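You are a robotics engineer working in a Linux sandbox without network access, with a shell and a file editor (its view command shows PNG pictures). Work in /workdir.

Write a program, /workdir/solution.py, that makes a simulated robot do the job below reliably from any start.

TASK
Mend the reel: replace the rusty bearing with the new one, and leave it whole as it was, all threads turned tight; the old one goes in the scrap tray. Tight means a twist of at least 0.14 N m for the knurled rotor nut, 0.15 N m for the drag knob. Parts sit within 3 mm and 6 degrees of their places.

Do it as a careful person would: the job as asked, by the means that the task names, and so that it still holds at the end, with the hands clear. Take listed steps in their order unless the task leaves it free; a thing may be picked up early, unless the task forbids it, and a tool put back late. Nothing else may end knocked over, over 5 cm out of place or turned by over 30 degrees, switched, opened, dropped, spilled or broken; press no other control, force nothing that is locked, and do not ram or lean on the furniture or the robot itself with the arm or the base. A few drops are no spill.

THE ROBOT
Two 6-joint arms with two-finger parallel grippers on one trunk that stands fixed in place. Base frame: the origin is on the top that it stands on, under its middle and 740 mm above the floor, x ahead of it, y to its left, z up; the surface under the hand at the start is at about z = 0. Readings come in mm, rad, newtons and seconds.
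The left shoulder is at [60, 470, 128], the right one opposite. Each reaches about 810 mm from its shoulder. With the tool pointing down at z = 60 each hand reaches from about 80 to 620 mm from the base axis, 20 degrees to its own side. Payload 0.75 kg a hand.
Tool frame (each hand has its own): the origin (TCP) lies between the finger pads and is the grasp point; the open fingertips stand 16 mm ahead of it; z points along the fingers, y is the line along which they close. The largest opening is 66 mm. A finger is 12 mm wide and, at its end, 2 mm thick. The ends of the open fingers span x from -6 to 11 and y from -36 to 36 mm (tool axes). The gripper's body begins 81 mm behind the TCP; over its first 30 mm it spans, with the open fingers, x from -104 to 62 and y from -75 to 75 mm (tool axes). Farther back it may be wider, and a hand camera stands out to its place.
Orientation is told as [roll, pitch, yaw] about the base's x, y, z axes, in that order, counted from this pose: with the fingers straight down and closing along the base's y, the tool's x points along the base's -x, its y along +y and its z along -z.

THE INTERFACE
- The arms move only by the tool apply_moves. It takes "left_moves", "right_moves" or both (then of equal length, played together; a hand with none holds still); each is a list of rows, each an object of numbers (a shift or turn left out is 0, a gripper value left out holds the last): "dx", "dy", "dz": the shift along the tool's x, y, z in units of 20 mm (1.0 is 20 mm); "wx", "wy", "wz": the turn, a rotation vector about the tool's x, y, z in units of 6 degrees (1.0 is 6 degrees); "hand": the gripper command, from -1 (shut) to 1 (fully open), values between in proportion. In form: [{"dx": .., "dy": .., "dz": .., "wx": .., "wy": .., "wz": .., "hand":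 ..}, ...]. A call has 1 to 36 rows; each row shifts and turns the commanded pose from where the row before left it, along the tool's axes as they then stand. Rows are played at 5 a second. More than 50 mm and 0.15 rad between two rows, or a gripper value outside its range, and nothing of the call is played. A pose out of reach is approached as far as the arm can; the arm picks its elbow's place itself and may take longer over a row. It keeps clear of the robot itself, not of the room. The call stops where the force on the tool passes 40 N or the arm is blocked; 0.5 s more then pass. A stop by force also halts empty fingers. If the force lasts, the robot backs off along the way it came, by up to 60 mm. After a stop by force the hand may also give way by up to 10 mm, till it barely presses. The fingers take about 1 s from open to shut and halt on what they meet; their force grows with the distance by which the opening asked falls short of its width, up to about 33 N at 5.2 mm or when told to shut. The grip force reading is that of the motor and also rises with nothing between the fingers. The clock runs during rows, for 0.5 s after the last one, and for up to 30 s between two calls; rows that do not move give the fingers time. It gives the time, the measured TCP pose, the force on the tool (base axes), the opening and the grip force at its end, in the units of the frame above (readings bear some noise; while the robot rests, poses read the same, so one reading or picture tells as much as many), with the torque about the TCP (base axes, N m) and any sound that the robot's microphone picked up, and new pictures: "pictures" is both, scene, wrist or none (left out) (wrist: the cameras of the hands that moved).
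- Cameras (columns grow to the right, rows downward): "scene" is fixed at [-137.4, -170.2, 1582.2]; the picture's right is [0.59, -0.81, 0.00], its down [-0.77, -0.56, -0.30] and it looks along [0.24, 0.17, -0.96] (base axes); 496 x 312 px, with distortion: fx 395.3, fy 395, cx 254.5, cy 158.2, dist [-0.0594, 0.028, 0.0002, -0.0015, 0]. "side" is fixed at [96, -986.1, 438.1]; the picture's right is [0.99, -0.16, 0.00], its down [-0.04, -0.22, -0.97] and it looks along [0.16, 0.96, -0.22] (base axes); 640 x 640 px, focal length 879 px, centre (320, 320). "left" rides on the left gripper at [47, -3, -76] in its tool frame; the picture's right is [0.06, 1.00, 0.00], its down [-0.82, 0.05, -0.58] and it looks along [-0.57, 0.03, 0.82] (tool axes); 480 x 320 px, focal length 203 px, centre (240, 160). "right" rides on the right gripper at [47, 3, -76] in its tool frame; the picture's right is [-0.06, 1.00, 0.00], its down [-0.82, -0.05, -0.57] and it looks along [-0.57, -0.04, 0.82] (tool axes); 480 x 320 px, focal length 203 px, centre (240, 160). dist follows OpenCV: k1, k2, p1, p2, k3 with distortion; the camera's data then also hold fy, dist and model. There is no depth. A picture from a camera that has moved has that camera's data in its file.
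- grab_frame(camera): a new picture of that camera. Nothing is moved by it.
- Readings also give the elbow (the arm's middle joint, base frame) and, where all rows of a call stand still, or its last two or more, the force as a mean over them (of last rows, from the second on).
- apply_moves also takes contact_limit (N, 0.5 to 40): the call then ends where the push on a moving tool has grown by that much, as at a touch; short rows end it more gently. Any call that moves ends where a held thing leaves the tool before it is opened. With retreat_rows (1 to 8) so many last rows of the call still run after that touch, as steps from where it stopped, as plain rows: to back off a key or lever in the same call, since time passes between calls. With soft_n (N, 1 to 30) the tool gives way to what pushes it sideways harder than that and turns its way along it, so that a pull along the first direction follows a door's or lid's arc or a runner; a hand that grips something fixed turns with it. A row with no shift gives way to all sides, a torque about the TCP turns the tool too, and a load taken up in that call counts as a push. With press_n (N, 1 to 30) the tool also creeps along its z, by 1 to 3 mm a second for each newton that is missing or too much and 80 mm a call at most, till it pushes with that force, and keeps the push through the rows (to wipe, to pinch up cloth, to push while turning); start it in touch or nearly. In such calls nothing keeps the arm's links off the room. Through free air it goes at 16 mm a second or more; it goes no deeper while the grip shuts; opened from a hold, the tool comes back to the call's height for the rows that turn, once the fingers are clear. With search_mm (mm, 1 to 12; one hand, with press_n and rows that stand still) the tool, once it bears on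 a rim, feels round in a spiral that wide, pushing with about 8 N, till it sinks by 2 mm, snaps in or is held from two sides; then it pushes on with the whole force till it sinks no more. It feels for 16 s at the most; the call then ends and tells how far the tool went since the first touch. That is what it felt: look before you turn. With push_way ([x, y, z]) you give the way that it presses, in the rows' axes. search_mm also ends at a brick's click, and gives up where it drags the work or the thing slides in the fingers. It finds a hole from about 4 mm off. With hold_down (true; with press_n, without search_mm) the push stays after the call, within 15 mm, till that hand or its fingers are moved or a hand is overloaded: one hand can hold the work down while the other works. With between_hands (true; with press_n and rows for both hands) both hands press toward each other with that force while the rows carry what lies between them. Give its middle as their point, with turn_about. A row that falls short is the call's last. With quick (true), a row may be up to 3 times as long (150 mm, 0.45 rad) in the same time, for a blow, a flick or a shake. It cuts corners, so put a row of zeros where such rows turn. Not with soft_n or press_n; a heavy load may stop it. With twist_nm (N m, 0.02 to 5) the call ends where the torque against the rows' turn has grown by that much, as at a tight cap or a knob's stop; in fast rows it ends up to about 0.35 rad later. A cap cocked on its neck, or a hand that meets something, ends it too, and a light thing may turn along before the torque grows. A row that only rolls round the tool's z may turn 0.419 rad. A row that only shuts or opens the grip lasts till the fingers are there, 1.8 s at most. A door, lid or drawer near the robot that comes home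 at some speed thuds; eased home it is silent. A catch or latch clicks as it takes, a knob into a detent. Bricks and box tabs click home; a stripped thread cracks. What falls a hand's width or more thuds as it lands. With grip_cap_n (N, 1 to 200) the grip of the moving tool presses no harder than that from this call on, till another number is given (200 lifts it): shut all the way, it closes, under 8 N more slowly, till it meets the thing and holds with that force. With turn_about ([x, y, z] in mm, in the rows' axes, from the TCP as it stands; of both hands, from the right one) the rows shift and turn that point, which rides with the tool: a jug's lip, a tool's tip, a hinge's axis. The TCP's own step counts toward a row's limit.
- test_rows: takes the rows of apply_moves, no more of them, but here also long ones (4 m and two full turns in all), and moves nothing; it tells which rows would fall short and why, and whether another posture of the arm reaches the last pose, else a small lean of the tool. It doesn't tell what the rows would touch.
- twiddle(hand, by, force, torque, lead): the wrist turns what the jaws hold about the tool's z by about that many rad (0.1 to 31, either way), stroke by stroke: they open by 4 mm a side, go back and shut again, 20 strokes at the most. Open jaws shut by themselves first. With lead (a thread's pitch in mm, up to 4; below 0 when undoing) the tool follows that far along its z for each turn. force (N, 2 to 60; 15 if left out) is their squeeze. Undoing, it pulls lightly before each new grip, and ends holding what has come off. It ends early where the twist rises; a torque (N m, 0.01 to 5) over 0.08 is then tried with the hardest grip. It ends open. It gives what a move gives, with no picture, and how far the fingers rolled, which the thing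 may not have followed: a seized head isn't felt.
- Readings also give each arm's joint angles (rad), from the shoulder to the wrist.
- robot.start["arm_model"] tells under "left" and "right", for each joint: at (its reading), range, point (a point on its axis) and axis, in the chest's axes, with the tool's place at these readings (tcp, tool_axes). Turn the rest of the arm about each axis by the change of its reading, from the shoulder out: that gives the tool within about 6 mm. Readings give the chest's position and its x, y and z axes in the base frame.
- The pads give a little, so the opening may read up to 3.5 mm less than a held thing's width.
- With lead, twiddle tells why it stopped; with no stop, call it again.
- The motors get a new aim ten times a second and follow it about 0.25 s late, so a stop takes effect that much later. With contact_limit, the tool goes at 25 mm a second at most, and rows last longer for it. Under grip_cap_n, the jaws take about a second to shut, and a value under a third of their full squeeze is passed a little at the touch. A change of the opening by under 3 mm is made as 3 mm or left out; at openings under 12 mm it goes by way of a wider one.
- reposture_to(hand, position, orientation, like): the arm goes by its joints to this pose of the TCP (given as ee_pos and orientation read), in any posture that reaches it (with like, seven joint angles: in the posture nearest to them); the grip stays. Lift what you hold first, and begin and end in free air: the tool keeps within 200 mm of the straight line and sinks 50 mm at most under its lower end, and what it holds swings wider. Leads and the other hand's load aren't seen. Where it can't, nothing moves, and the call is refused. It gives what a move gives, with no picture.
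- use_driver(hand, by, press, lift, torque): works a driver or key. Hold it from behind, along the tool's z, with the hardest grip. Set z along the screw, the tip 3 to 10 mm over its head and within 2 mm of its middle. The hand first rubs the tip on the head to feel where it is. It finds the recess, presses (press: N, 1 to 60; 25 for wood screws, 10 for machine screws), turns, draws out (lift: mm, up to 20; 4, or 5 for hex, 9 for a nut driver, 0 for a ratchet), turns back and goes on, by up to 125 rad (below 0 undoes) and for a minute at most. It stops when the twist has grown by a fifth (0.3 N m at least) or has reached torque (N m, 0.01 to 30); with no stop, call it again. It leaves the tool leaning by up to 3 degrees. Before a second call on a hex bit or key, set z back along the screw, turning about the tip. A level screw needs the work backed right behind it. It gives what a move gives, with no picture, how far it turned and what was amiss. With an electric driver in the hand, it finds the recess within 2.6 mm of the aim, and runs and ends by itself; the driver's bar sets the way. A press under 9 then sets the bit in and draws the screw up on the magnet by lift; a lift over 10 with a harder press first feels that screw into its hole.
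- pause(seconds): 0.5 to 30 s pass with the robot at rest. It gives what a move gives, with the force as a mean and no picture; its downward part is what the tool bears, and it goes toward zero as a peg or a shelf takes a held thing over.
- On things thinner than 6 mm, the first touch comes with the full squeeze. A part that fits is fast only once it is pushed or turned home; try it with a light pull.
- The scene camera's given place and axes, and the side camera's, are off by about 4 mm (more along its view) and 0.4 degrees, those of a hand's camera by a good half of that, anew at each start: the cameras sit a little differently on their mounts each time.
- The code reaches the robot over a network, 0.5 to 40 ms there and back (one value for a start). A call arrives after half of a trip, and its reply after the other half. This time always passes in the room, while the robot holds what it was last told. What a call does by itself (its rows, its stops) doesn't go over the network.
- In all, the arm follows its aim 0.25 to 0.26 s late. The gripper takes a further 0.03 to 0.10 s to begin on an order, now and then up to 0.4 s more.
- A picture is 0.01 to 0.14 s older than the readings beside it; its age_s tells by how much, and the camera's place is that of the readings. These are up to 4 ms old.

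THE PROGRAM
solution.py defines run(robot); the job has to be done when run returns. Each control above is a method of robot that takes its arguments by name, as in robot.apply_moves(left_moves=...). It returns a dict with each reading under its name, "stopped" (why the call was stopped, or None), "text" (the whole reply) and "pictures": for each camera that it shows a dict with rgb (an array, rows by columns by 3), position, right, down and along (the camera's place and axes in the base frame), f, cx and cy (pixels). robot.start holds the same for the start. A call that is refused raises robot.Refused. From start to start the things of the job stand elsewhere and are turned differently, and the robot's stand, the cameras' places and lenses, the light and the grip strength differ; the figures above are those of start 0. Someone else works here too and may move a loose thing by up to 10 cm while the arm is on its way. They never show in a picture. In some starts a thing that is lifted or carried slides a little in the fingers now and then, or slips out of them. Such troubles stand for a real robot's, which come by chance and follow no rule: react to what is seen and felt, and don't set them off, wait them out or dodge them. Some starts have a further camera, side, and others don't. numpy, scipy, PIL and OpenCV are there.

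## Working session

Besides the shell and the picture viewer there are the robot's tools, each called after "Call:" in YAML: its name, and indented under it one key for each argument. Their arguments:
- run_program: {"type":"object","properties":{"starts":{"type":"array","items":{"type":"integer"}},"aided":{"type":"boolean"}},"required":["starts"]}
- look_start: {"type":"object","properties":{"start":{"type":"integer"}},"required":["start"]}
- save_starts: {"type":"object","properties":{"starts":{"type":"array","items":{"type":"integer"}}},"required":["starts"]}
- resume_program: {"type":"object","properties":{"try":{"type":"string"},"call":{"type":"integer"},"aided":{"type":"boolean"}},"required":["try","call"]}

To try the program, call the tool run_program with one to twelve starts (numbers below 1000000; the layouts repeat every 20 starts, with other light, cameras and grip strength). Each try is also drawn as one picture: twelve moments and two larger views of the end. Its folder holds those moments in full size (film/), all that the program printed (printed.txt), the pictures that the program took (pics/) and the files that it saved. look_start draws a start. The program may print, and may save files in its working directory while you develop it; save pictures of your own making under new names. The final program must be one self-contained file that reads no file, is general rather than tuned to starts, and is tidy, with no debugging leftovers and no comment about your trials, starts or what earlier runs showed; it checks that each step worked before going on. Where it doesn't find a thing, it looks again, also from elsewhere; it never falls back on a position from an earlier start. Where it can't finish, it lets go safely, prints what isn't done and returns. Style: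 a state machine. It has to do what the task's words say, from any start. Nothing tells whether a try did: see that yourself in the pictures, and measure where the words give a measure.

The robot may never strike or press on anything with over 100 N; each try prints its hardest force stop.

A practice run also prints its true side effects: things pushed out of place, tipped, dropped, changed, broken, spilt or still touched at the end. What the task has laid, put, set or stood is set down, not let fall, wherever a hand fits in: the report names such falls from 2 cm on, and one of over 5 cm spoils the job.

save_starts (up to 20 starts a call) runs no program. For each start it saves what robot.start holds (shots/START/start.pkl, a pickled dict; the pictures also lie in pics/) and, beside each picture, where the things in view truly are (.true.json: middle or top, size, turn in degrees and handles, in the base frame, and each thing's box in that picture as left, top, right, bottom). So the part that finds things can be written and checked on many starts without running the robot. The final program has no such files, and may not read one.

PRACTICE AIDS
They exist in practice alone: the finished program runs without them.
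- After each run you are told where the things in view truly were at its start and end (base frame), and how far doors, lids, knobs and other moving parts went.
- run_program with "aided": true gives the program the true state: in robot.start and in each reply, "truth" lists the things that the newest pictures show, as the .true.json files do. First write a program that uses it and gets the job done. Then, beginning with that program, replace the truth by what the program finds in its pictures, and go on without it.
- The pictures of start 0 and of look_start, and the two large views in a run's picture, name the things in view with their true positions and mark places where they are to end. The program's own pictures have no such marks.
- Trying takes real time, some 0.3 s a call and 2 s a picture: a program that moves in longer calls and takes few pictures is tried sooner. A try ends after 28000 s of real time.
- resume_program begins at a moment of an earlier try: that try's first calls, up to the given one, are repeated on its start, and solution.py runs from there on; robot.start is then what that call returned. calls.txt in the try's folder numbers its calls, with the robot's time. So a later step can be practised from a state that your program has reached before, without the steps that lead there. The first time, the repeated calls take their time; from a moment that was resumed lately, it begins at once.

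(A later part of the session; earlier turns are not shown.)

```bash
cd /workdir && cat src/70_job.py | sed -n 1,420p
```

```text
# ---------------------------------------------------------------- the robot at the bench

class Worker:
    """The skills that the job's states are made of: moving, gripping and looking."""

    LEANS = vec(0, 15, -15, 25, -25, 33, -33, 40, -40) * DEG
    LOOSE = 10          # N: in so light a grip a part that is pressed onto its rim swings toward its foot
    PRESS = 12          # the opening with which the fingertips press on a part

    def __init__(self, robot):
        self.robot, self.bench = robot, Bench()
        self.arms = [Arm(robot, side, robot.start) for side in ("left", "right")]
        self.main = self.helper = None  # the arm nearer the reel, and the other
        self.arm = None                 # the one that is at work
        self.part = None                # the part being handled
        self.held = None                # its pose in the tool frame while it is held
        self.yaw = 0.0                  # the hand's yaw for work on the shaft
        self.tried = []                 # the grasps that have come to nothing since the last good one

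    # -------------------------------------------------- moving

    def travel(self, goal, arm=None, margin=14.0):
        arm = arm or self.arm
        points = hand_points(arm.width)
        if self.held and arm is self.arm:
            points = np.vstack([points, self.held.apply(self.part.corners())])
        arm.glide(*route(arm, goal, points, self.bench.solids(), margin))
        if apart(arm.station, goal) > 25:
            raise Trouble(f"the {arm.side} arm did not get through")

    def rest(self, arm, swing=0.0):
        shoulder = arm.linkage.shoulder[:2]
        yaw = -np.sign(shoulder[1]) * swing
        self.travel(vec(*shoulder + 250 * toward(yaw), 330, yaw, 0), arm, margin=30)

    def use(self, arm):
        """Makes this arm the working one."""
        if arm is not self.arm:
            self.rest(self.arm)
            self.arm = arm
        if not arm.calibrated:
            self.calibrate()

    def on_axis(self, z, yaw):
        return vec(*self.bench.reel.p[:2], z, yaw, 0)

    def at_shaft(self, point, within=10):
        return norm((point[:3] - self.bench.reel.p)[:2]) < within and point[2] > 80

    def rise(self):
        """Draws the hand straight up, out of whatever it is among."""
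        here = self.arm.station
        z = SHAFT_TOP + 32 if self.at_shaft(here) else 90
        self.arm.glide(self.arm.within_reach(at_height(here, max(z, min(here[2] + 10, 300)))), step=10)

    def draw_back(self, station):
        """Takes the open hand away from the part: along the fingers, on which it may lean, if there is room."""
        arm, way = self.arm, along([station, backed(station, Bench.HOVER)], 10)
        room = clearance(arm, way, hand_points(arm.width), self.bench.solids(without=self.part)).min() > 4
        away = backed if room else raised
        arm.glide(away(arm.station, 25), step=8)
        arm.glide(away(station, Bench.HOVER), step=10 if abs(station[4]) > 5 * DEG else 30)

    # -------------------------------------------------- gripping

    def close(self, force=200):
        self.arm.grip(0, force)
        if not self.part.fits(self.arm.width):
            raise Trouble(f"the fingers did not close on the {self.part.name}")

    def release(self):
        self.held = None
        self.arm.grip(opening(self.part))

    def reach_down(self, grasp):
        """Lowers the open fingers round the part from just over it."""
        arm = self.arm
        arm.settle(at_height(grasp, arm.station[2]), 0.8)
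        if arm.creep(grasp, step=5, lag=4.5):
            raise Trouble(f"the fingers do not get round the {self.part.name}")
        arm.settle(grasp, 0.7)

    def just_over(self, grasp):
        return at_height(grasp, self.part.top(self.part.pose) + 25)

    def take_thread(self, yaw, force):
        """Rolls the open hand to this yaw and takes the threaded part anew."""
        arm, part = self.arm, self.part
        if arm.width < opening(part) - 4:
            self.release()
        arm.roll(yaw - arm.station[3])
        arm.settle(self.on_axis(part.pose.p[2] + part.grip, yaw), 1.0)
        self.close(force)

    def turn_thread(self, angle, **options):
        """Turns the held part, anticlockwise from above; tells whether the twist ended that."""
        arm, part = self.arm, self.part
        before = arm.station[3]
        ended = arm.roll(angle, **options)
        over = part.over + PITCH * (arm.station[3] - before) / (2 * np.pi)
        part.pose = self.bench.home(part, np.clip(over, 0, part.thread))
        return ended

    def foot(self):
        """Where the held part's foot is."""
        return self.arm.tool.apply(self.held.p)

    def tilt_in_hand(self):
        """The lean at which the held part hangs upright."""
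        return np.pi if self.part.by_faces else station_of(self.held.inverse(), 0)[4]

    def best_lean(self):
        return 0.0 if self.part.by_faces else np.clip(self.tilt_in_hand(), self.LEANS.min(), self.LEANS.max())

    def yaw_for_reel(self):
        """The hand's yaw at which the held part is turned as it belongs on the reel."""
        hanging = tool_pose(np.zeros(3), self.yaw, self.best_lean()) @ self.held
        way = self.main.bearing(self.bench.reel.p)
        return way + wrap(self.yaw + self.part.keyed * (heading(self.bench.reel) - heading(hanging)) - way)

    def station_for(self, point, yaw):
        """The station that holds the part as upright as may be, standing on this point."""
        lean = self.best_lean()
        hanging = tool_pose(np.zeros(3), yaw, lean) @ self.held
        lowest = (self.part.corners() @ hanging.R[2]).min()
        return np.r_[point - hanging.p - lowest * UP, yaw, lean]

    def reaches_tray(self, arm, lean=0.0):
        return self.bench.grasps(arm, self.bench.old, self.bench.tray_floor(), lean)[1].max() > 6

    def taker(self):
        """The arm that is to bring the part to its place."""
        return self.helper if self.part is self.bench.old and not self.reaches_tray(self.main) else self.main

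    def plan_grasp(self):
        """The arm, station and clearance for picking the part up: along its axis and by its taker, if may be."""
        part, taker, options = self.part, self.taker(), []
        for (pose, by_faces, least), arm, lean in itertools.product(part.holds(), self.arms, self.LEANS):
            part.by_faces = by_faces
            stations, gaps = self.bench.grasps(arm, part, pose, lean)
            askew = np.arccos(np.clip(-station_poses(stations)[1][:, :, 2] @ pose.R[:, 2], -1, 1))
            gaps[askew < least] = -1000
            turn = abs(stations[:, 3] - (self.yaw if arm is self.main else arm.bearing(pose.p)))
            regrasp = (arm is not taker) | (askew > 6 * DEG)
            failures = sum(norm((stations - tried) * [1, 1, 1, 30, 60]) < 20 for tried in self.tried)
            merits = (np.interp(gaps, (-1000, 9, 14), (-1000, 9, 10)) - 2 * askew - 0.3 * turn - 3 * regrasp
                      - by_faces * (3 + abs(lean)) - 0.3 * (arm is not taker) - 2 * failures)
            best = merits.argmax()
            options.append((merits[best], arm, stations[best], gaps[best], pose, by_faces))
        _, arm, station, gap, part.pose, part.by_faces = max(options, key=lambda option: option[0])
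        return arm, station, gap

    def plan_drag(self):
        """The arm, stations and clearance for fingertips that come down on the part and draw it into the open."""
        part, way, options = self.part, self.bench.way_out(self.part), []
        way = np.vstack([vec(*way[0, :2], part.solid(part.pose).top + 12), way, way[-1] + 30 * UP])
        for arm, turn in itertools.product(self.arms, np.arange(-165, 180, 15) * DEG):
            yaw = arm.bearing(part.pose.p) + turn
            stations = np.array([(*point - tool_pose(np.zeros(3), yaw).apply(FINGERTIP), yaw, 0) for point in way])
            gap = clearance(arm, stations, hand_points(self.PRESS), self.bench.solids(without=part)).min()
            options.append((min(gap, 14) - abs(turn) - 2 * (arm is not self.arm), arm, stations[:-1], gap))
        return max(options, key=lambda option: option[0])[1:]

    def set_down(self, spot, yaw, place):
        """Stands the held part on a spot, lets go, and sees whether it stands there."""
        arm, part, bench = self.arm, self.part, self.bench
        planned = self.station_for(spot.p, yaw)
        self.travel(raised(planned, 45))
        self.check_hold()
        station = self.station_for(spot.p, yaw)
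        if abs(station[4] - planned[4]) > 7 * DEG:
            raise Trouble(f"the {part.name} has swung in the fingers")
        arm.glide(raised(station, 14), step=10)
        if not arm.creep(raised(station, -14), lag=3.5) or arm.station[2] > station[2] + 9:
            raise Trouble(f"the {part.name} finds no clear ground")
        pose = arm.tool @ self.held
        if toppled(pose) and not part.by_faces:
            arm.grip(0, self.LOOSE)
            arm.creep(raised(arm.station, -12), lag=3.5)
        self.release()
        bench.put(part, place, upright(*pose.p[:2], spot.p[2], heading(pose)))
        self.draw_back(station)
        pose = not toppled(pose) and self.sight(self.look(), part.pose, part.doubt(part.pose, 2))
        bench.put(part, place if pose else "lost", pose)

    # -------------------------------------------------- looking

    def scan(self, *names):
        """Finds things from afar. The arms swing so that they hide nothing for good, and their cameras help out."""
        found, brightest = dict.fromkeys(names), 0
        for swing in vec(0, 70, 35, 85) * DEG:
            for arm in self.arms:
                self.rest(arm, swing)
            picture = self.robot.grab_frame(camera="scene")["pictures"]["scene"]
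            brightest = np.maximum(brightest, picture["rgb"])
            scene = View({**picture, "rgb": brightest})
            if swing:
                found = {name: found[name] or PATTERNS[name].spot(scene) for name in names}
                if all(found.values()):
                    return found, scene
        for arm in self.arms:
            view = arm.look()
            found = {name: found[name] or PATTERNS[name].spot(view) for name in names}
        return found, scene

    def calibrate(self):
        """Looks at the reel from several sides to learn where the working hand and its camera truly are."""
        arm, axis = self.arm, self.bench.reel.p[:2]
        if arm is self.main:
            views = ((30, 310, 0), (0, 280, 130), (0, 280, -130), (150, 170, 0), (0, 260, -50), (0, 250, 60))
        else:
            views = ((130, 290, 0), (150, 220, 40), (180, 140, -30), (180, 140, 25))
        arm.grip(66)
        seen = 0
        for back, z, turn in views:
            for yaw in arm.bearing(axis) + vec(0, 20, -20, 40, -40) * DEG:
                station = arm.within_reach(vec(*axis - back * toward(yaw), z, yaw + turn * DEG, 0))
                if clearance(arm, station[None], hand_points(66), self.bench.solids())[0] > (20 if seen else 35):
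                    self.travel(station, margin=14 if seen else 35)
                    seen += self.align(arm.look())
                    break
        if seen < 2:
            raise Trouble(f"the {arm.side} camera does not make out the reel")
        arm.calibrated = True

    def align(self, view):
        """Corrects the arm's calibration by the reel; tells whether that is made out in the view."""
        arm, reel, outline = self.arm, self.bench.reel, self.bench.reel_outline
        if view.sees(view.project(reel.apply(outline(reel.local(view.pose.p)).points))).sum() < 70:
            return False
        effort = (400, 3) if arm.calibrated else (4000, 8)
        found = fit(view, outline, reel, arm.calibration.doubt(arm.read, reel), *effort)
        if found.support > 0.5:
            arm.calibration.learn(arm.read, view, found, reel)
            view.pose = arm.calibration.camera(arm.read)
        return found.support > 0.5

    def look(self):
        view = self.arm.look()
        if self.held:
            self.part.pose = self.arm.tool @ self.held
        self.align(view)
        return view

    def look_at(self, point, heights, eyes):
        """A picture of the point, from a place that is then added to the eyes; None if no new one is to be had."""
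        options = []
        for arm in self.arms:
            for station, eye in zip(*self.bench.vantages(arm, point, heights)):
                if all(norm(eye - other) > 45 for other in eyes):
                    cost = norm(eye - point) + 10 * abs(station[3] - arm.bearing(point)) + 150 * (arm is not self.arm)
                    options.append((cost, arm, station, eye))
        if not options:
            return None
        _, arm, station, eye = min(options, key=lambda option: option[0])
        eyes.append(eye)
        self.use(arm)
        arm.grip(66)
        self.travel(station)
        return self.look()

    def look_down_shaft(self):
        self.use(self.main)
        arm, z = self.arm, max(SHAFT_TOP, self.part.pose.p[2] + self.part.height) + 30
        self.release()
        if self.at_shaft(arm.station):
            arm.glide(self.on_axis(z, arm.station[3]), step=12)
        else:
            self.travel(self.on_axis(z, self.yaw))
        arm.settle(self.on_axis(z, arm.station[3]), 1.5)
        return self.look()

    def sight(self, view, guess, cov, share=0.62):
        """The pose of the part, which stands still near the guess, or None."""
        part = self.part
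        found = fit(view, part.outline, guess, cov + self.arm.calibration.doubt(self.arm.read, guess))
        if part.keyed:
            found = part.fit_turn(view, found.pose)
        return found.pose if part.shows(found, share) else None

    def sight_on_shaft(self, view, guess, shift=0.4, share=0.62):
        self.bench.mask_shaft(view, self.part.top(guess) + 12)
        return self.sight(view, guess, spread(shift, shift, 3, DEG, DEG, self.part.keyed * 4 * DEG + 1e-3), share)

    def check_hold(self):
        """Measures how the part lies in the fingers; it can slide between them and swing about their tips."""
        part, view, tool = self.part, self.look(), self.arm.tool
        if not part.fits(self.arm.width):
            raise Trouble(f"the {part.name} has left the fingers")
        guess = tool @ self.held
        ways = np.kron(np.eye(2), tool.R)
        ways[:3, 4] = np.cross(tool.R[:, 1], guess.p - tool.apply(16 * UP))
        fits = []
        for slide, swing, samples in ((2, 3 * DEG, 1500), (5, 12 * DEG, 6000)):
            cov = ways @ spread(slide, 0.4, slide, 0.5 * DEG, swing, part.keyed * 2 * DEG + 1e-3) @ ways.T
            fits.append(fit(view, part.outline, guess, cov, samples))
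            if part.shows(fits[-1], 0.85):
                break
        found = max(fits, key=lambda found: found.merit)
        if not part.shows(found, 0.55):
            raise Trouble(f"the {part.name} is not made out in the fingers")
        self.held, part.pose = tool.inverse() @ found.pose, found.pose


# ---------------------------------------------------------------- the job

class Job(Worker):
    """A state machine: each state is a method that does one step, checks it and returns the next state."""

    STROKE = 300 * DEG
    TWIST = 0.28        # N m, read at the wrist: what counts as tight, with a margin for the wrist's friction
    PATIENCE = 18       # so often a part may be gone for
    ROUNDS = 16         # so many places a search may look at
    MISHAPS = 25        # so many steps may go wrong

    def __init__(self, robot):
        super().__init__(robot)
        self.scene = None   # the table from above, as it was at first
        self.chart = None   # the search that is under way
        self.mishaps = 0

    def run(self):
        state = self.survey
        while state and self.mishaps < self.MISHAPS + 4:
            try:
                state = state()
            except (Trouble, self.robot.Refused) as trouble:
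                print(f"{state.__name__}: {trouble}")
                self.mishaps += 1
                state = self.recover if self.arm and self.mishaps < self.MISHAPS else self.withdraw
        undone = self.bench.undone()
        print("Not done: " + "; ".join(undone) if undone else "The reel is mended; the rusty bearing is in the tray.")

    def survey(self):
        """Finds the things of the job, and chooses the arm that works on the reel."""
        bench = self.bench
        found, scene = self.scan(*PATTERNS)
        for name in ("reel", "tray"):
            if not found[name]:
                raise Trouble(f"the {name} is not found")
        bench.tray, bench.leaflet = found["tray"], found["leaflet"]
        bench.place_reel(found["reel"])
        doubt = spread(6, 6, 0.01, 1e-4, 1e-4, 4 * DEG)
        bench.place_reel(fit(scene, bench.reel_outline, bench.reel, doubt, 500, 4).pose)
        bench.put(bench.new, "table" if found["new bearing"] else "lost", found["new bearing"] or bench.reel)
        bench.mask(scene)
        self.scene = scene
        self.main, self.helper = sorted(self.arms, key=lambda arm: norm(arm.linkage.shoulder - bench.reel.p))
        way = self.main.bearing(bench.reel.p)
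        self.yaw = way + wrap(2 * (heading(bench.reel) - way)) / 2
        self.arm = self.helper
        self.use(self.main)
        return self.choose

    def choose(self):
        """Picks the next part to handle."""
        bench = self.bench
        lost = [part for part in bench.parts if part.place == "lost"]
        if lost:
            self.part, state = lost[0], self.search if self.chart else self.miss
        elif bench.old.place == "shaft" or bench.stack and not bench.stack[-1].home:
            self.part, state = bench.stack[-1], self.reach_round
        elif bench.old.place != "tray":
            self.part, state = bench.old, self.pick_up
        elif bench.next_part():
            self.part, state = bench.next_part(), self.pick_up
        else:
            return self.withdraw
        self.part.handled += 1
        return state if self.part.handled <= self.PATIENCE else self.withdraw

    # -------------------------------------------------- taking a part off the shaft

    def reach_round(self):
        """Brings the open fingers down round the topmost part on the shaft."""
        part, bench = self.part, self.bench
        if not self.sight_on_shaft(self.look_down_shaft(), part.pose) and not part.home:
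            bench.put(part, "lost")
            return self.choose
        grasp = grasp_station(part, part.pose, self.yaw + part.keyed * wrap(heading(part.pose) - heading(bench.reel)))
        self.arm.glide(self.just_over(grasp), step=10)
        self.reach_down(grasp)
        if part.thread and part.over < part.thread + 4:
            return self.unscrew if bench.old.place == "shaft" else self.screw_on
        self.close()
        return self.lift_off

    def unscrew(self):
        """Undoes the whole length of the thread, stroke by stroke."""
        part = self.part
        first = self.arm.bearing(self.bench.reel.p) - self.STROKE / 2
        turns = max(part.thread - part.over, 0) / PITCH + 0.5
        part.home = False
        for _ in range(int(np.ceil(turns * 2 * np.pi / self.STROKE))):
            self.take_thread(first, 25 if part.over else 200)
            self.turn_thread(self.STROKE)
        self.close()
        return self.lift_off

    def lift_off(self):
        """Draws the part up off the shaft."""
        arm, part, bench = self.arm, self.part, self.bench
        self.held, part.home = arm.tool.inverse() @ part.pose, False
        top = raised(arm.station, max(SHAFT_TOP + 16 - self.foot()[2], 10))
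        top[:2] += (bench.reel.p - self.foot())[:2]
        if part.thread and arm.creep(at_height(top, arm.station[2] + 10), step=2.5, lag=3.5):
            raise Trouble(f"the thread still holds the {part.name}")
        bench.put(part, "hand")
        if arm.creep(top, step=8, lag=7):
            raise Trouble(f"the {part.name} sticks on the shaft")
        arm.glide(np.r_[top[:3], self.yaw, 0])
        self.check_hold()
        return self.deliver

    # -------------------------------------------------- carrying

    def deliver(self):
        """Decides where the held part goes."""
```

```bash
cd /workdir && cat src/40_arm.py; sed -n 575,600p runs/034_start83/calls.txt | cut -c1-330
```

```text
# ---------------------------------------------------------------- moving an arm

def station_poses(stations):
    """Tool positions and axes for stations: rows of x, y, z, yaw and lean."""
    stations = np.asarray(stations, float)
    axes = Rotation.from_euler("ZY", stations[..., 3:] * [1, -1]).as_matrix() @ TOOL_DOWN
    return stations[..., :3], axes


def station_of(tool, near):
    """The station of a tool pose, with the yaw that lies nearest to near."""
    yaw = near + wrap(np.arctan2(-tool.R[0, 1], tool.R[1, 1]) - near)
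    return np.r_[tool.p, yaw, np.arctan2(-tool.R[2, 0], -tool.R[2, 2])]


def apart(a, b):
    """The way between stations, with turns counted as what they mean for the hand's body."""
    return norm((a - b) * [1, 1, 1, 100, 100])


def raised(station, by):
    return station + vec(0, 0, by, 0, 0)


def backed(station, by):
    """The station drawn back along the fingers."""
    return station - np.r_[by * station_poses(station)[1][:, 2], 0, 0]


def at_height(station, z):
    return raised(station, z - station[2])


class Play:
    """A Kalman filter for how far each joint's aim must lead it before it moves.

    The state holds the error of the aim as it is reckoned here (6), each joint's sag (6) and friction (6),
    and how much the shoulder's sag and friction grow with the reach (2).
    """

    WANDER = vec(0.8, 2.2, 2.2, 1.2, 2.2, 1.8) / 1000
    NOISE = vec(1, 2, 2.5, 2, 3.5, 3.5) / 1000

    def __init__(self, linkage):
        self.linkage = linkage
        self.state = np.r_[np.zeros(6), 0, -16, -6, 0, -1, 0, 2, 17, 9, 2, 4, 4, -6, 2.5] / 1000
        self.cov = spread(*np.r_[np.zeros(6), 0.3, 5, 3, 1, 2, 1, 1, 3, 2.5, 1, 1.5, 1.5, 2, 1.5] / 1000)

    def restart(self, position):
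        """The aim has been set anew, to about the pose that is read at this position."""
        lever = np.eye(6)
        lever[:3, 3:] = skew(position)
        self.state[:6] = self.cov[:6] = self.cov[:, :6] = 0
        self.cov[:6, :6] = lever @ spread(3, 3, 3, 0.01, 0.01, 0.01) @ lever.T

    def effect(self, joints, ways):
        pose, jacobian = self.linkage.forward(joints)
        lever = np.eye(6)
        lever[:3, 3:] = -skew(pose.p)
        load = np.eye(6)[1] * (-jacobian[2, 1] - 400) / 100
        return np.c_[np.linalg.solve(jacobian, lever), np.eye(6), np.diag(ways), load, load * ways]

    def lead(self, joints, ways):
        return self.effect(joints, ways) @ self.state

    def forget(self, way):
        self.cov += min(way / 100 + 0.02, 1.5) * spread(*np.zeros(6), *self.WANDER, *0.15 * self.WANDER, 0, 0)

    def learn(self, joints, ways, leads):
        for row, lead, noise in itertools.compress(zip(self.effect(joints, ways), leads, self.NOISE), ways):
            scatter = np.sqrt(row @ self.cov @ row + noise ** 2)
            gain = self.cov @ row / scatter ** 2
            self.state += gain * np.clip(wrap(lead) - row @ self.state, -2.5 * scatter, 2.5 * scatter)
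            self.cov -= np.outer(gain, row @ self.cov)


class Arm:
    """Moves one hand between stations, in true coordinates, making up for the joints' friction."""

    STILL = vec(0.7, 1.5, 1.5, 3, 3, 5) / 1000

    def __init__(self, robot, side, readings):
        self.robot, self.side, self.readings = robot, side, readings
        self.linkage = Linkage(readings["arm_model"][side], readings["chest position"])
        self.calibration = Calibration(self.linkage, self.read.inverse() @ View(readings["pictures"][side]).pose)
        self.play = Play(self.linkage)
        self.play.restart(self.read.p)
        self.aim = self.read
        self.calibrated = False

    def value(self, name):
        return self.readings[f"{self.side}_{name}"]

    @property
    def read(self):
        turn = Rotation.from_euler("xyz", self.value("orientation")).as_matrix()
        return Pose(vec(*self.value("ee_pos")), turn @ TOOL_DOWN)

    @property
    def tool(self):
        return self.calibration.tool(self.read)

    @property
    def width(self):
        return self.value("width")

    @property
    def joints(self):
        return self.linkage.joints(self.read)

    @property
    def station(self):
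        return station_of(self.tool, self.joints[0] - self.joints[5])

    def readings_at(self, stations):
        """Nearly the positions and axes that are read at these stations."""
        position, axes = station_poses(stations)
        last = Pose(position[-1], axes[-1])
        read = self.calibration.reading(last)
        return position + read.p - last.p, read.R @ last.R.T @ axes

    def limbs(self, stations, stretch=0.0):
        """Points along the arm's links at each station, and whether it is within easy reach plus the stretch."""
        linkage, (position, axes) = self.linkage, self.readings_at(stations)
        joints, elbow, wrist = linkage.inverse(position, axes)
        out = wrist - linkage.shoulder
        reached = ((norm(out) < linkage.span + stretch) & (norm(out[:, :2]) > 160 - stretch)
                   & (abs(joints[:, 0] - stations[:, 3]) < 2.9 + stretch / 100)
                   & ((joints > linkage.low + 0.02) & (joints < linkage.high - 0.02)).all(1))
        chain = [wrist + 70 * axes[..., 2], wrist, elbow, linkage.shoulder + 0 * elbow]
        points = [a + share * (b - a) for a, b in zip(chain, chain[1:]) for share in np.arange(0, 1, 0.125)]
        return np.stack(points, 1) + (stations[:, :3] - position)[:, None], reached

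    def within_reach(self, stations):
        """The station or stations, drawn in toward the shoulder as far as is needed."""
        position, axes = self.readings_at(np.atleast_2d(stations))
        out = position - self.linkage.hand * axes[..., 2] - self.linkage.shoulder
        room = np.sqrt(np.maximum((self.linkage.span - 1) ** 2 - out[:, 2:] ** 2, 0))
        shift = out[:, :2] * np.maximum(1 - room / norm(out[:, :2])[:, None], 0)
        return stations - np.pad(shift, ((0, 0), (0, 3))).reshape(np.shape(stations))

    def bearing(self, point):
        """The way from the shoulder to a point, seen from above."""
        return np.arctan2(*(point[:2] - self.linkage.shoulder[:2])[::-1])

    def send(self, rows, **options):
        """Plays rows; tells whether they were ended by the twist_nm given in the options."""
        for first in range(0, len(rows), 36):
            self.readings = self.robot.apply_moves(**{f"{self.side}_moves": rows[first:first + 36]}, **options)
            reason = self.readings["stopped"] or "out of reach" in self.readings["text"] and "short of its aim"
            if reason:
                self.aim = self.read
                self.play.restart(self.aim.p)
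                if "twist_nm" in options and "torque" in reason:
                    return True
                raise Trouble(f"the {self.side} arm was {reason}")
        return False

    def rows_to(self, aim):
        twist = (self.aim.inverse() @ aim).minus(Pose(np.zeros(3)))
        count = int(max(norm(twist[:3]) / 48, norm(twist[3:]) / 0.145)) + 1
        self.aim = aim
        turn = twist[3:] / count
        return [dict(zip(("dx", "dy", "dz", "wx", "wy", "wz"),
                         np.r_[twist[:3] @ rot(turn * i) / count / 20, turn / (6 * DEG)].tolist()))
                for i in range(count)]

    def glide(self, *targets, step=30.0, trust=8.0):
        """Goes straight from station to station, easing in at the last.

        A miss of less than trust is put down to friction and learnt from; a larger one to a touch.
        """
        here, path = self.station, []
        start = here
        for target in targets:
            count = int(max(norm(target[:3] - here[:3]) / step, abs(target[3:] - here[3:]).max() / 0.11) - 0.05) + 1
            path += list(np.linspace(here, target, count + 1)[1:])
            here = target
        if len(path) > 1:
            path[-1:] = [here + (path[-2] - here) * share for share in (0.5, 0.2, 0)]
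        passed, aim, ways, rows = self.joints, self.linkage.joints(self.aim), np.zeros(6), []
        for station in path:
            joints = self.linkage.joints(self.calibration.reading(Pose(*station_poses(station))))
            moves = abs(joints - passed) > self.STILL
            ways = np.where(moves, np.sign(joints - passed), ways)
            passed = np.where(moves, joints, passed)
            aim = np.where(ways != 0, joints + self.play.lead(joints, ways), aim)
            rows += self.rows_to(self.linkage.forward(aim)[0])
        self.send(rows)
        self.play.forget(norm(here[:3] - start[:3]))
        if norm(self.station[:3] - here[:3]) < trust:
            self.play.learn(self.joints, ways, aim - self.joints)

    def settle(self, target, within=0.6):
        """Corrects till the hand stands at a station."""
        for _ in range(5):
            miss = abs(self.station - target)
            if norm(miss[:2]) < within and miss[2] < 2 * within and miss[3:].max() < 2 * DEG:
                break
            self.glide(target)

    def creep(self, target, step=3.0, lag=4.0):
        """Sinks or rises to a station in short steps; tells whether something held it back."""
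        z = self.station[2]
        way = np.sign(target[2] - z)
        for z in np.linspace(z, target[2], int(abs(target[2] - z) / step) + 2)[1:]:
            self.glide(at_height(target, z), trust=2.5)
            if way * (z - self.station[2]) > lag:
                return True
        return False

    def slack(self):
        """Rows that take the push out of the joints and leave the hand where it is."""
        return self.rows_to(self.linkage.forward(self.joints + self.play.lead(self.joints, np.zeros(6)))[0])

    def roll(self, angle, step=0.4, **options):
        """Turns the hand about its own axis, anticlockwise from above."""
        count = int(abs(angle) / step) + 1
        self.aim = self.aim @ Pose(np.zeros(3), rot(-angle * UP))
        return self.send([{"wz": -angle / count / (6 * DEG)}] * count, **options)

    def grip(self, width, force=200):
        self.send(self.slack() + [{"hand": float(np.clip(width / 33 - 1, -1, 1))}], grip_cap_n=force)

    def look(self):
        """A picture from the hand's camera, with its true pose; at first the fingers in it tell how it sits."""
        self.send([{"dz": 0.0}], pictures="wrist")
        view, calibration = View(self.readings["pictures"][self.side]), self.calibration
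        view.pose = calibration.camera(self.read)
        if not self.calibrated:
            doubt = calibration.doubt(self.read, self.tool, held=True)
            found = fit(view, lambda eye: finger_outline(self.width), self.tool, doubt, 500, 3)
            calibration.learn(self.read, view, found)
            view.pose = calibration.camera(self.read)
        blind_fingers(view, self.tool, self.width)
        return view
575 775.1 s apply_moves
576 775.9 s apply_moves
577 779.2 s apply_moves
578 779.9 s apply_moves
579 781.8 s apply_moves
580 782.7 s apply_moves
581 783.4 s apply_moves
582 784.1 s apply_moves
583 785.0 s apply_moves
584 785.7 s apply_moves
585 786.8 s apply_moves
586 787.7 s apply_moves
587 790.0 s apply_moves
588 793.0 s apply_moves
589 793.8 s apply_moves
590 795.4 s apply_moves
591 796.2 s apply_moves
592 796.9 s apply_moves
593 797.8 s apply_moves
594 798.6 s apply_moves
595 799.3 s apply_moves
596 800.0 s apply_moves
597 800.7 s apply_moves
598 801.8 s apply_moves
599 803.5 s apply_moves
600 804.9 s apply_moves
```

```bash
cd /workdir && cat src/70_job.py | sed -n 420,700p; cat tr.py; python tr.py 034_start83 576 600
```

```text
        """Decides where the held part goes."""
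        bench, part, tilt = self.bench, self.part, self.tilt_in_hand()
        if part is bench.old and tilt == self.best_lean() and self.reaches_tray(self.arm, tilt):
            return self.scrap
        if part is bench.next_part() and self.arm is self.main and abs(tilt) < 5 * DEG:
            return self.slide_on
        return self.put_down

    def put_down(self):
        """Stands the part on a free spot from which the arm that needs it next can take it."""
        arm, part, bench, taker = self.arm, self.part, self.bench, self.taker()
        lean = self.best_lean() * (abs(self.best_lean()) > 5 * DEG)
        stands = abs(self.tilt_in_hand() - lean) < 15 * DEG
        side = np.sign(arm.linkage.shoulder[1])

        def takers(spot):
            """A part that will not stand is laid across the arm, which can then lean both ways along it."""
            if stands:
                return [(arm, lean, [self.yaw_for_reel()] if part.keyed and arm is taker else None),
                        (taker, 0, [self.yaw] if part.keyed else None)]
            across = arm.bearing(spot) + vec(90, -90) * DEG
            return [(arm, lean, across + 90 * DEG * part.by_faces),
                    *((arm, each, across[:1]) for each in self.LEANS[-2:])]

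        def cost(spots):
            if arm is not taker and stands:
                return np.maximum(*(norm(spots - each.linkage.shoulder) for each in self.arms))
            if part in (bench.old, bench.new):
                return norm(spots - part.pose.p)
            return norm(spots - bench.reel.p) + 3 * np.maximum(80 - side * spots[:, 1], 0)

        spot = bench.free_spot(part, takers, cost, (22, 14, 7) if stands else (75, 50, 22, 14, 7))
        yaw = bench.best_grasp(arm, part, spot, *takers(spot.p)[0][1:])[3]
        bench.shunned.append(patch(spot.p, 10))
        self.set_down(spot, yaw, "table")
        bench.shunned.pop()
        return self.choose

    def scrap(self):
        """Stands the rusty bearing in the tray."""
        arm, bench = self.arm, self.bench
        station = bench.best_grasp(arm, self.part, bench.tray_floor(), self.best_lean())
        self.travel(arm.within_reach(at_height(station, 150)))
        view = self.look()
        cov = spread(8, 8, 1, 0.3 * DEG, 0.3 * DEG, 5 * DEG) + arm.calibration.doubt(arm.read, bench.tray)
        found = fit(view, tray_outline, bench.tray, cov, 3000)
        tray = found.pose if found.support > 0.65 else self.scan("tray")[0]["tray"]
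        if not tray:
            raise Trouble("the tray is not found")
        moved, bench.tray = norm(tray.p - bench.tray.p) > 12, tray
        if moved:
            return self.deliver
        self.set_down(bench.tray_floor(), station[3], "tray")
        return self.choose

    def pick_up(self):
        """Takes the part from the table, looking again on the way down."""
        part, bench = self.part, self.bench
        arm, grasp, gap = self.plan_grasp()
        if gap < 1:
            return self.drag_out
        self.tried.append(grasp)
        self.use(arm)
        self.release()
        self.travel(raised(grasp, Bench.HOVER))
        for shift in (5, 2):
            pose = self.sight(self.look(), part.pose, part.doubt(part.pose, shift))
            if not pose:
                return self.lose()
            grasp = grasp_station(part, pose, grasp[3] + wrap(heading(pose) - heading(part.pose)), grasp[4])
            part.pose = pose
            arm.glide(self.just_over(grasp), step=12)
        self.reach_down(grasp)
        self.close()
        self.held = arm.tool.inverse() @ part.pose
        if not part.by_faces:
            self.held = squared(self.held)
        bench.put(part, "hand")
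        arm.glide(raised(grasp, 40), step=10)
        self.check_hold()
        part.blanks, self.tried = (), []
        return self.deliver

    def drag_out(self):
        """No hand gets round the part: the fingertips press on it and draw it into the open."""
        part, bench = self.part, self.bench
        if part is bench.old and bench.in_tray(part.pose.p):
            bench.put(part, "tray")
            return self.choose
        arm, (over, *way), gap = self.plan_drag()
        if gap > 1:
            self.use(arm)
            arm.grip(self.PRESS, 6)
            self.travel(over)
            arm.settle(over, 1.2)
        if gap <= 1 or not arm.creep(raised(way[0], -part.top(part.pose) / 2), lag=3):
            self.lose()
            raise Trouble(f"no hand gets at the {part.name}")
        bench.put(part, "lost")
        arm.glide(*(at_height(station, arm.station[2] - 3) for station in way), step=6, trust=0)
        self.rise()
        return self.choose

    # -------------------------------------------------- putting a part onto the shaft

    def slide_on(self):
        """Lowers the part over the shaft till it rests on its seat or on its thread, feeling round if it catches."""
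        arm, part, bench = self.arm, self.part, self.bench
        self.travel(self.station_for(bench.reel.p + UP * (SHAFT_TOP + 16), self.yaw_for_reel()))
        self.check_hold()
        rest, rise = part.seat + part.thread, -6
        for radius, angle in [(0, 0), *itertools.product((1.3, 2.6), vec(0, 180, 60, 240, 120, 300) * DEG)]:
            if abs(self.tilt_in_hand()) > 9 * DEG:
                break
            goal = self.station_for(bench.reel.p + vec(*radius * toward(angle), part.seat - 10), self.yaw_for_reel())
            arm.settle(at_height(goal, arm.station[2] + rise), 0.5)
            arm.creep(goal)
            if self.foot()[2] > rest + 2:
                self.check_hold()
            if self.foot()[2] < rest + 3.5:
                bench.put(part, "shaft", bench.home(part, part.thread))
                return self.screw_on if part.thread else self.let_go
            rise = 5
        raise Trouble(f"the {part.name} does not go onto the shaft")

    def screw_on(self):
        """Runs the part down its thread, with a grip so light that it slips at the seat."""
        arm, part = self.arm, self.part
        first = arm.bearing(self.bench.reel.p) + self.STROKE / 2
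        for _ in range(int(part.thread / PITCH * 2)):
            if not self.held:
                self.take_thread(first, 15)
            if part.over > part.thread - 1.3 * PITCH or not part.over:
                arm.glide(self.on_axis(arm.station[2] - 2, arm.station[3]), trust=0)
            step = 0.4 if part.over > 2 * PITCH else 0.17
            ended = self.turn_thread(first - self.STROKE - arm.station[3], twist_nm=0.13, step=step)
            self.release()
            if ended:
                return self.tighten
        raise Trouble(f"the {part.name} does not draw tight")

    def tighten(self):
        """Turns on by degrees with a firm grip till the twist is reached; a part that jams early comes off again."""
        arm, part = self.arm, self.part
        self.take_thread(self.yaw, 28)
        twists = [0.0]
        for _ in range(40):
            self.turn_thread(-DEG)
            twists.append(arm.value("ft_torque")[2])
            if np.mean(twists[-2:]) > self.TWIST or twists[-1] > 1.4 * self.TWIST:
                jammed, part.pose = part.over > 2 * PITCH, self.bench.home(part)
                return self.unscrew if jammed else self.let_go
        self.release()
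        part.handled += 1
        return self.screw_on if part.handled <= self.PATIENCE else self.withdraw

    def let_go(self):
        """Opens the fingers, rises and sees whether the part is at its place."""
        part, bench = self.part, self.bench
        pose = self.sight_on_shaft(self.look_down_shaft(), part.pose)
        if not pose:
            bench.put(part, "lost")
        elif pose.p[2] > part.seat + 5 or abs(wrap(heading(pose) - heading(part.pose))) > 4.5 * DEG:
            part.pose = upright(*part.pose.p[:2], pose.p[2], heading(pose))
        else:
            part.home = True
        return self.choose

    # -------------------------------------------------- finding a part that has slipped or been moved

    def lose(self):
        """Gives up the place at which the part was thought to be."""
        self.part.blanks += (self.part.middle(self.part.pose),)
        self.bench.put(self.part, "lost")
        return self.choose

    def miss(self):
        """Looks for the part on the shaft, if it was last there, and else begins a search of the table."""
        part, bench = self.part, self.bench
        last = part.pose
        if self.at_shaft(last.p, 140):
            seated = part.pose = upright(*bench.reel.p[:2], part.seat + part.thread, heading(last))
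            view = self.look_down_shaft()
            pose = self.sight_on_shaft(view, seated, share=0.72)
            if pose:
                pose = upright(*seated.p, heading(pose))
            elif part.seat < SLEEVE_TOP:
                pose = self.sight_on_shaft(view, Pose(vec(*seated.p[:2], SLEEVE_TOP), seated.R), 2, 0.72)
            if pose:
                bench.put(part, "shaft", pose)
                return self.choose
        part.pose = last
        self.chart = Chart(part, [solid for solid in bench.solids() if solid.top > 10])
        self.note_suspects(self.look())
        return self.search

    def note_suspects(self, view):
        part, bench, chart = self.part, self.bench, self.chart
        bench.mask(view)
        fits = [bench.fit_lying(part, view, point, 0.2 * part.width) for point in chart.spots(view)]
        signs = sorted((part.evidence(view, found) * chart.worth(found.pose.p), *part.middle(found.pose))
                       for found in fits)
        chart.suspects = [vec(*point) for strength, *point in signs[-2:] if strength > 2.5]

    def search(self):
        """Looks at the place where the part is now likeliest to be."""
        chart = self.chart
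        if chart.suspects:
            return self.inspect
        if chart.rounds >= self.ROUNDS:
            return self.withdraw
        if chart.rounds >= 2 and not chart.compared:
            _, scene = self.scan()
            self.bench.mask(scene)
            chart.compare(self.scene, scene)
        view = self.look_at(chart.next_point(), (170, 240), chart.eyes)
        chart.rounds += 1 if view else 0.25
        if view:
            self.note_suspects(view)
        return self.search

    def inspect(self):
        """Looks from close by at what may be the part, and from a further side if that leaves a doubt."""
        part, bench = self.part, self.bench
        point, eyes, total = self.chart.suspects.pop(), [], 0
        for needed in (8, 11):
            view = self.look_at(point, (90, 130, 180, 240), eyes)
            if not view:
                break
            bench.mask(view)
            found = bench.fit_lying(part, view, point, 5)
            evidence = part.evidence(view, found)
            total += evidence
            if evidence < 3:
                break
            if total > needed:
                bench.put(part, "table", found.pose)
                self.chart = None
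                return self.choose
        part.blanks += (point,)
        return self.search

    # -------------------------------------------------- after a step that went wrong, and at the end

    def recover(self):
        """Gets the hand clear and sees what has become of the part."""
        arm, part, bench = self.arm, self.part, self.bench
        if part and part.place == "hand":
            arm.grip(0)
            part.pose = arm.tool @ self.held
            clear = raised(arm.station, max(SHAFT_TOP + 16 - part.pose.p[2], 5))
            if not part.fits(arm.width):
                bench.put(part, "lost")
            elif self.at_shaft(part.pose.p) and arm.creep(clear, step=5, lag=7):
                bench.put(part, "shaft", bench.home(part, self.foot()[2] - part.seat))
            else:
                self.rise()
                return self.put_down
        if part:
            self.release()
        self.rise()
        return self.choose

    def withdraw(self):
        """Sets down what is still held, and draws the hand back."""
        if self.part and self.part.place == "hand" and self.part.fits(self.arm.width):
            try:
                self.put_down()
            except Trouble:
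                self.arm.creep(at_height(self.arm.station, 16), step=5)
                self.bench.put(self.part, "lost")
        if self.arm:
            self.held = None
            self.arm.grip(66)
            self.rise()
            self.rest(self.arm)


def run(robot):
    Job(robot).run()
from dev import *
run=sys.argv[1]; a0,a1=int(sys.argv[2]),int(sys.argv[3]); job=ck(run,a1); off=job.bench.reel.p*[1,1,0]
for n,name,k,r in calls(run):
    if a0<=n<=a1 and name=='apply_moves':
        a=[a for a in job.arms if a.side+'_moves' in k][0]; a.readings=r; s=a.station; rows=k[a.side+'_moves']
        d=np.sum([[x.get(q,0) for q in ('dx','dy','dz','wx','wy','wz')] for x in rows],0)*[20,20,20,6,6,6]
        np.set_printoptions(precision=1)
        print(n,a.side[0],len(rows),'cmd',d,'st',s[:3]-off,s[3:]/DEG,'F',np.array(a.value('ft_force')),'Tz',a.value('ft_torque')[2],'w',a.width,a.value('finger_force'),(r['stopped'] or '')[:60])
576 l 1 cmd [0. 0. 0. 0. 0. 0.] st [-114.6    0.7   65.4] [-60.9  32.9] F [ 0.4  0.8 -4.1] Tz -0.06 w 35.4 33.0 
577 l 12 cmd [128.3  84.2 -36.    3.9  35.   21.2] st [-93.5 170.9  68.3] [-83.1  -0.3] F [0.3 0.  2.1] Tz -0.02 w 35.4 33.0 
578 l 1 cmd [0. 0. 0. 0. 0. 0.] st [-93.3 170.9  67.5] [-83.1  -0.4] F [-0.5 -0.7  1.8] Tz 0.01 w 35.4 33.4 
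579 l 5 cmd [ 1.8 -2.3 31.   0.1 -0.2 -0.2] st [-94.7 171.8  37.2] [-82.8  -0.2] F [ 0.9 -0.3  2.4] Tz 0.0 w 35.4 33.0 
580 l 1 cmd [ 0.1  1.1  2.8  0.  -0.1  0.2] st [-93.9 171.4  34.2] [-83.2  -0.1] F [-0.8 -0.5  1.7] Tz 0.04 w 35.4 32.9 
581 l 1 cmd [ 0.1 -1.2  2.7  0.  -0.   0.3] st [-94.  172.1  31.5] [-83.3  -0.1] F [ 0.7 -0.1  2.3] Tz 0.0 w 35.4 32.5 
582 l 1 cmd [-0.  -0.1  2.7  0.  -0.  -0.5] st [-94.5 171.5  29.1] [-82.8   0. ] F [0.1 0.2 3.4] Tz -0.01 w 35.4 33.2 
583 l 1 cmd [0.2 0.9 2.8 0.  0.  0.2] st [-94.3 171.5  25.7] [-82.8   0. ] F [-2.3  1.3 13.1] Tz 0.07 w 35.4 33.3 
584 l 1 cmd [ 0.1 -0.   2.7  0.  -0.  -0. ] st [-94.3 171.4  25.5] [-83.1   0.1] F [-1.6  4.7 27. ] Tz 0.05 w 35.4 33.0 
585 l 1 cmd [ 0.2 -0.1  3.2  0.   0.  -0. ] st [-94.2 171.4  24.7] [-83.1   0.3] F [-0.7  0.5  3.1] Tz 0.01 w 35.4 32.9 stopped in row 1 (left hand): the force on the tool passed i
586 l 2 cmd [-1.2 -0.7 -2.8 -0.  -0.7 -0. ] st [-94.6 171.8  24.7] [-83.2   0.1] F [ 1.1 -3.4 -1.6] Tz 0.03 w 35.4 33.2 
587 l 9 cmd [ -4.9   2.  -70.6  -0.2  -0.7  -0.3] st [-94.9 172.4  91.6] [-83.1   0.4] F [ 0.5 -0.1 -4.8] Tz -0.01 w 35.4 33.0 
588 l 12 cmd [ 23.9 143.6  33.5  -1.3   2.9 -40.3] st [ 26.4 244.6  68.5] [-42.6   0.1] F [ 0.4 -0.3  2.9] Tz 0.05 w 35.4 33.2 
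589 l 1 cmd [0. 0. 0. 0. 0. 0.] st [ 26.3 244.6  68.2] [-42.6   0.1] F [ 0.2 -0.1  2.8] Tz 0.02 w 35.4 32.5 
590 l 5 cmd [ 1.6  1.  30.2  0.1  0.1  0. ] st [ 26.7 245.6  38.3] [-42.7  -0.1] F [-1.  -1.3  2.1] Tz -0.01 w 35.4 32.7 
591 l 1 cmd [ 0.1  1.4  2.8 -0.4 -0.   0.4] st [ 28.2 247.2  35.2] [-43.   -0.2] F [-0.3  0.1  2.6] Tz -0.01 w 35.4 33.1 
592 l 1 cmd [ 0.  -1.6  2.7  0.4 -0.1 -0.4] st [ 27.4 245.7  33.2] [-42.5   0. ] F [ 0.1 -0.4  3.1] Tz -0.02 w 35.4 33.0 
593 l 1 cmd [ 0.2  0.2  2.9 -0.3  0.   0. ] st [ 27.7 246.6  29.9] [-42.4   0. ] F [ 1.  -0.1  3. ] Tz 0.0 w 35.4 32.4 
594 l 1 cmd [ 0.1  0.4  2.8  0.2 -0.   0.1] st [ 27.5 246.5  27.8] [-42.6   0. ] F [ 0.6 -0.5  2.8] Tz 0.03 w 35.4 32.7 
595 l 1 cmd [ 0.1 -0.1  3.   0.   0.   0. ] st [ 27.6 247.   24.6] [-42.5  -0.2] F [ 0.  -0.7  2.6] Tz -0.01 w 35.4 33.2 
596 l 1 cmd [ 0.  -0.4  2.8 -0.1 -0.   0.4] st [ 27.6 246.9  24.1] [-42.5  -0.1] F [-3.8  3.2 26.9] Tz 0.1 w 35.4 32.6 
597 l 1 cmd [ 0.1 -0.1  2.8  0.   0.   0. ] st [ 27.8 246.7  23.4] [-42.6   0.2] F [-8.3  7.4 32.4] Tz 0.06 w 35.7 33.1 
598 l 2 cmd [-4.2  1.1 -9.   0.  -1.2 -0.5] st [ 28.1 246.6  23.5] [-42.6   0.3] F [-0.2  1.  -0.9] Tz -0.01 w 51.6 0.1 
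599 l 6 cmd [ -5.    0.4 -30.   -0.2  -1.1   0.1] st [ 28.2 245.6  48.1] [-42.7   0.4] F [ 0.6 -0.6 -3.7] Tz -0.01 w 51.6 0.0 
600 l 4 cmd [ -0.6   1.9 -41.8  -0.2   0.3  -0.4] st [ 27.7 247.3  88.9] [-42.6  -0.1] F [ 1.1 -0.1 -3.4] Tz -0.04 w 51.6 0.0 
```

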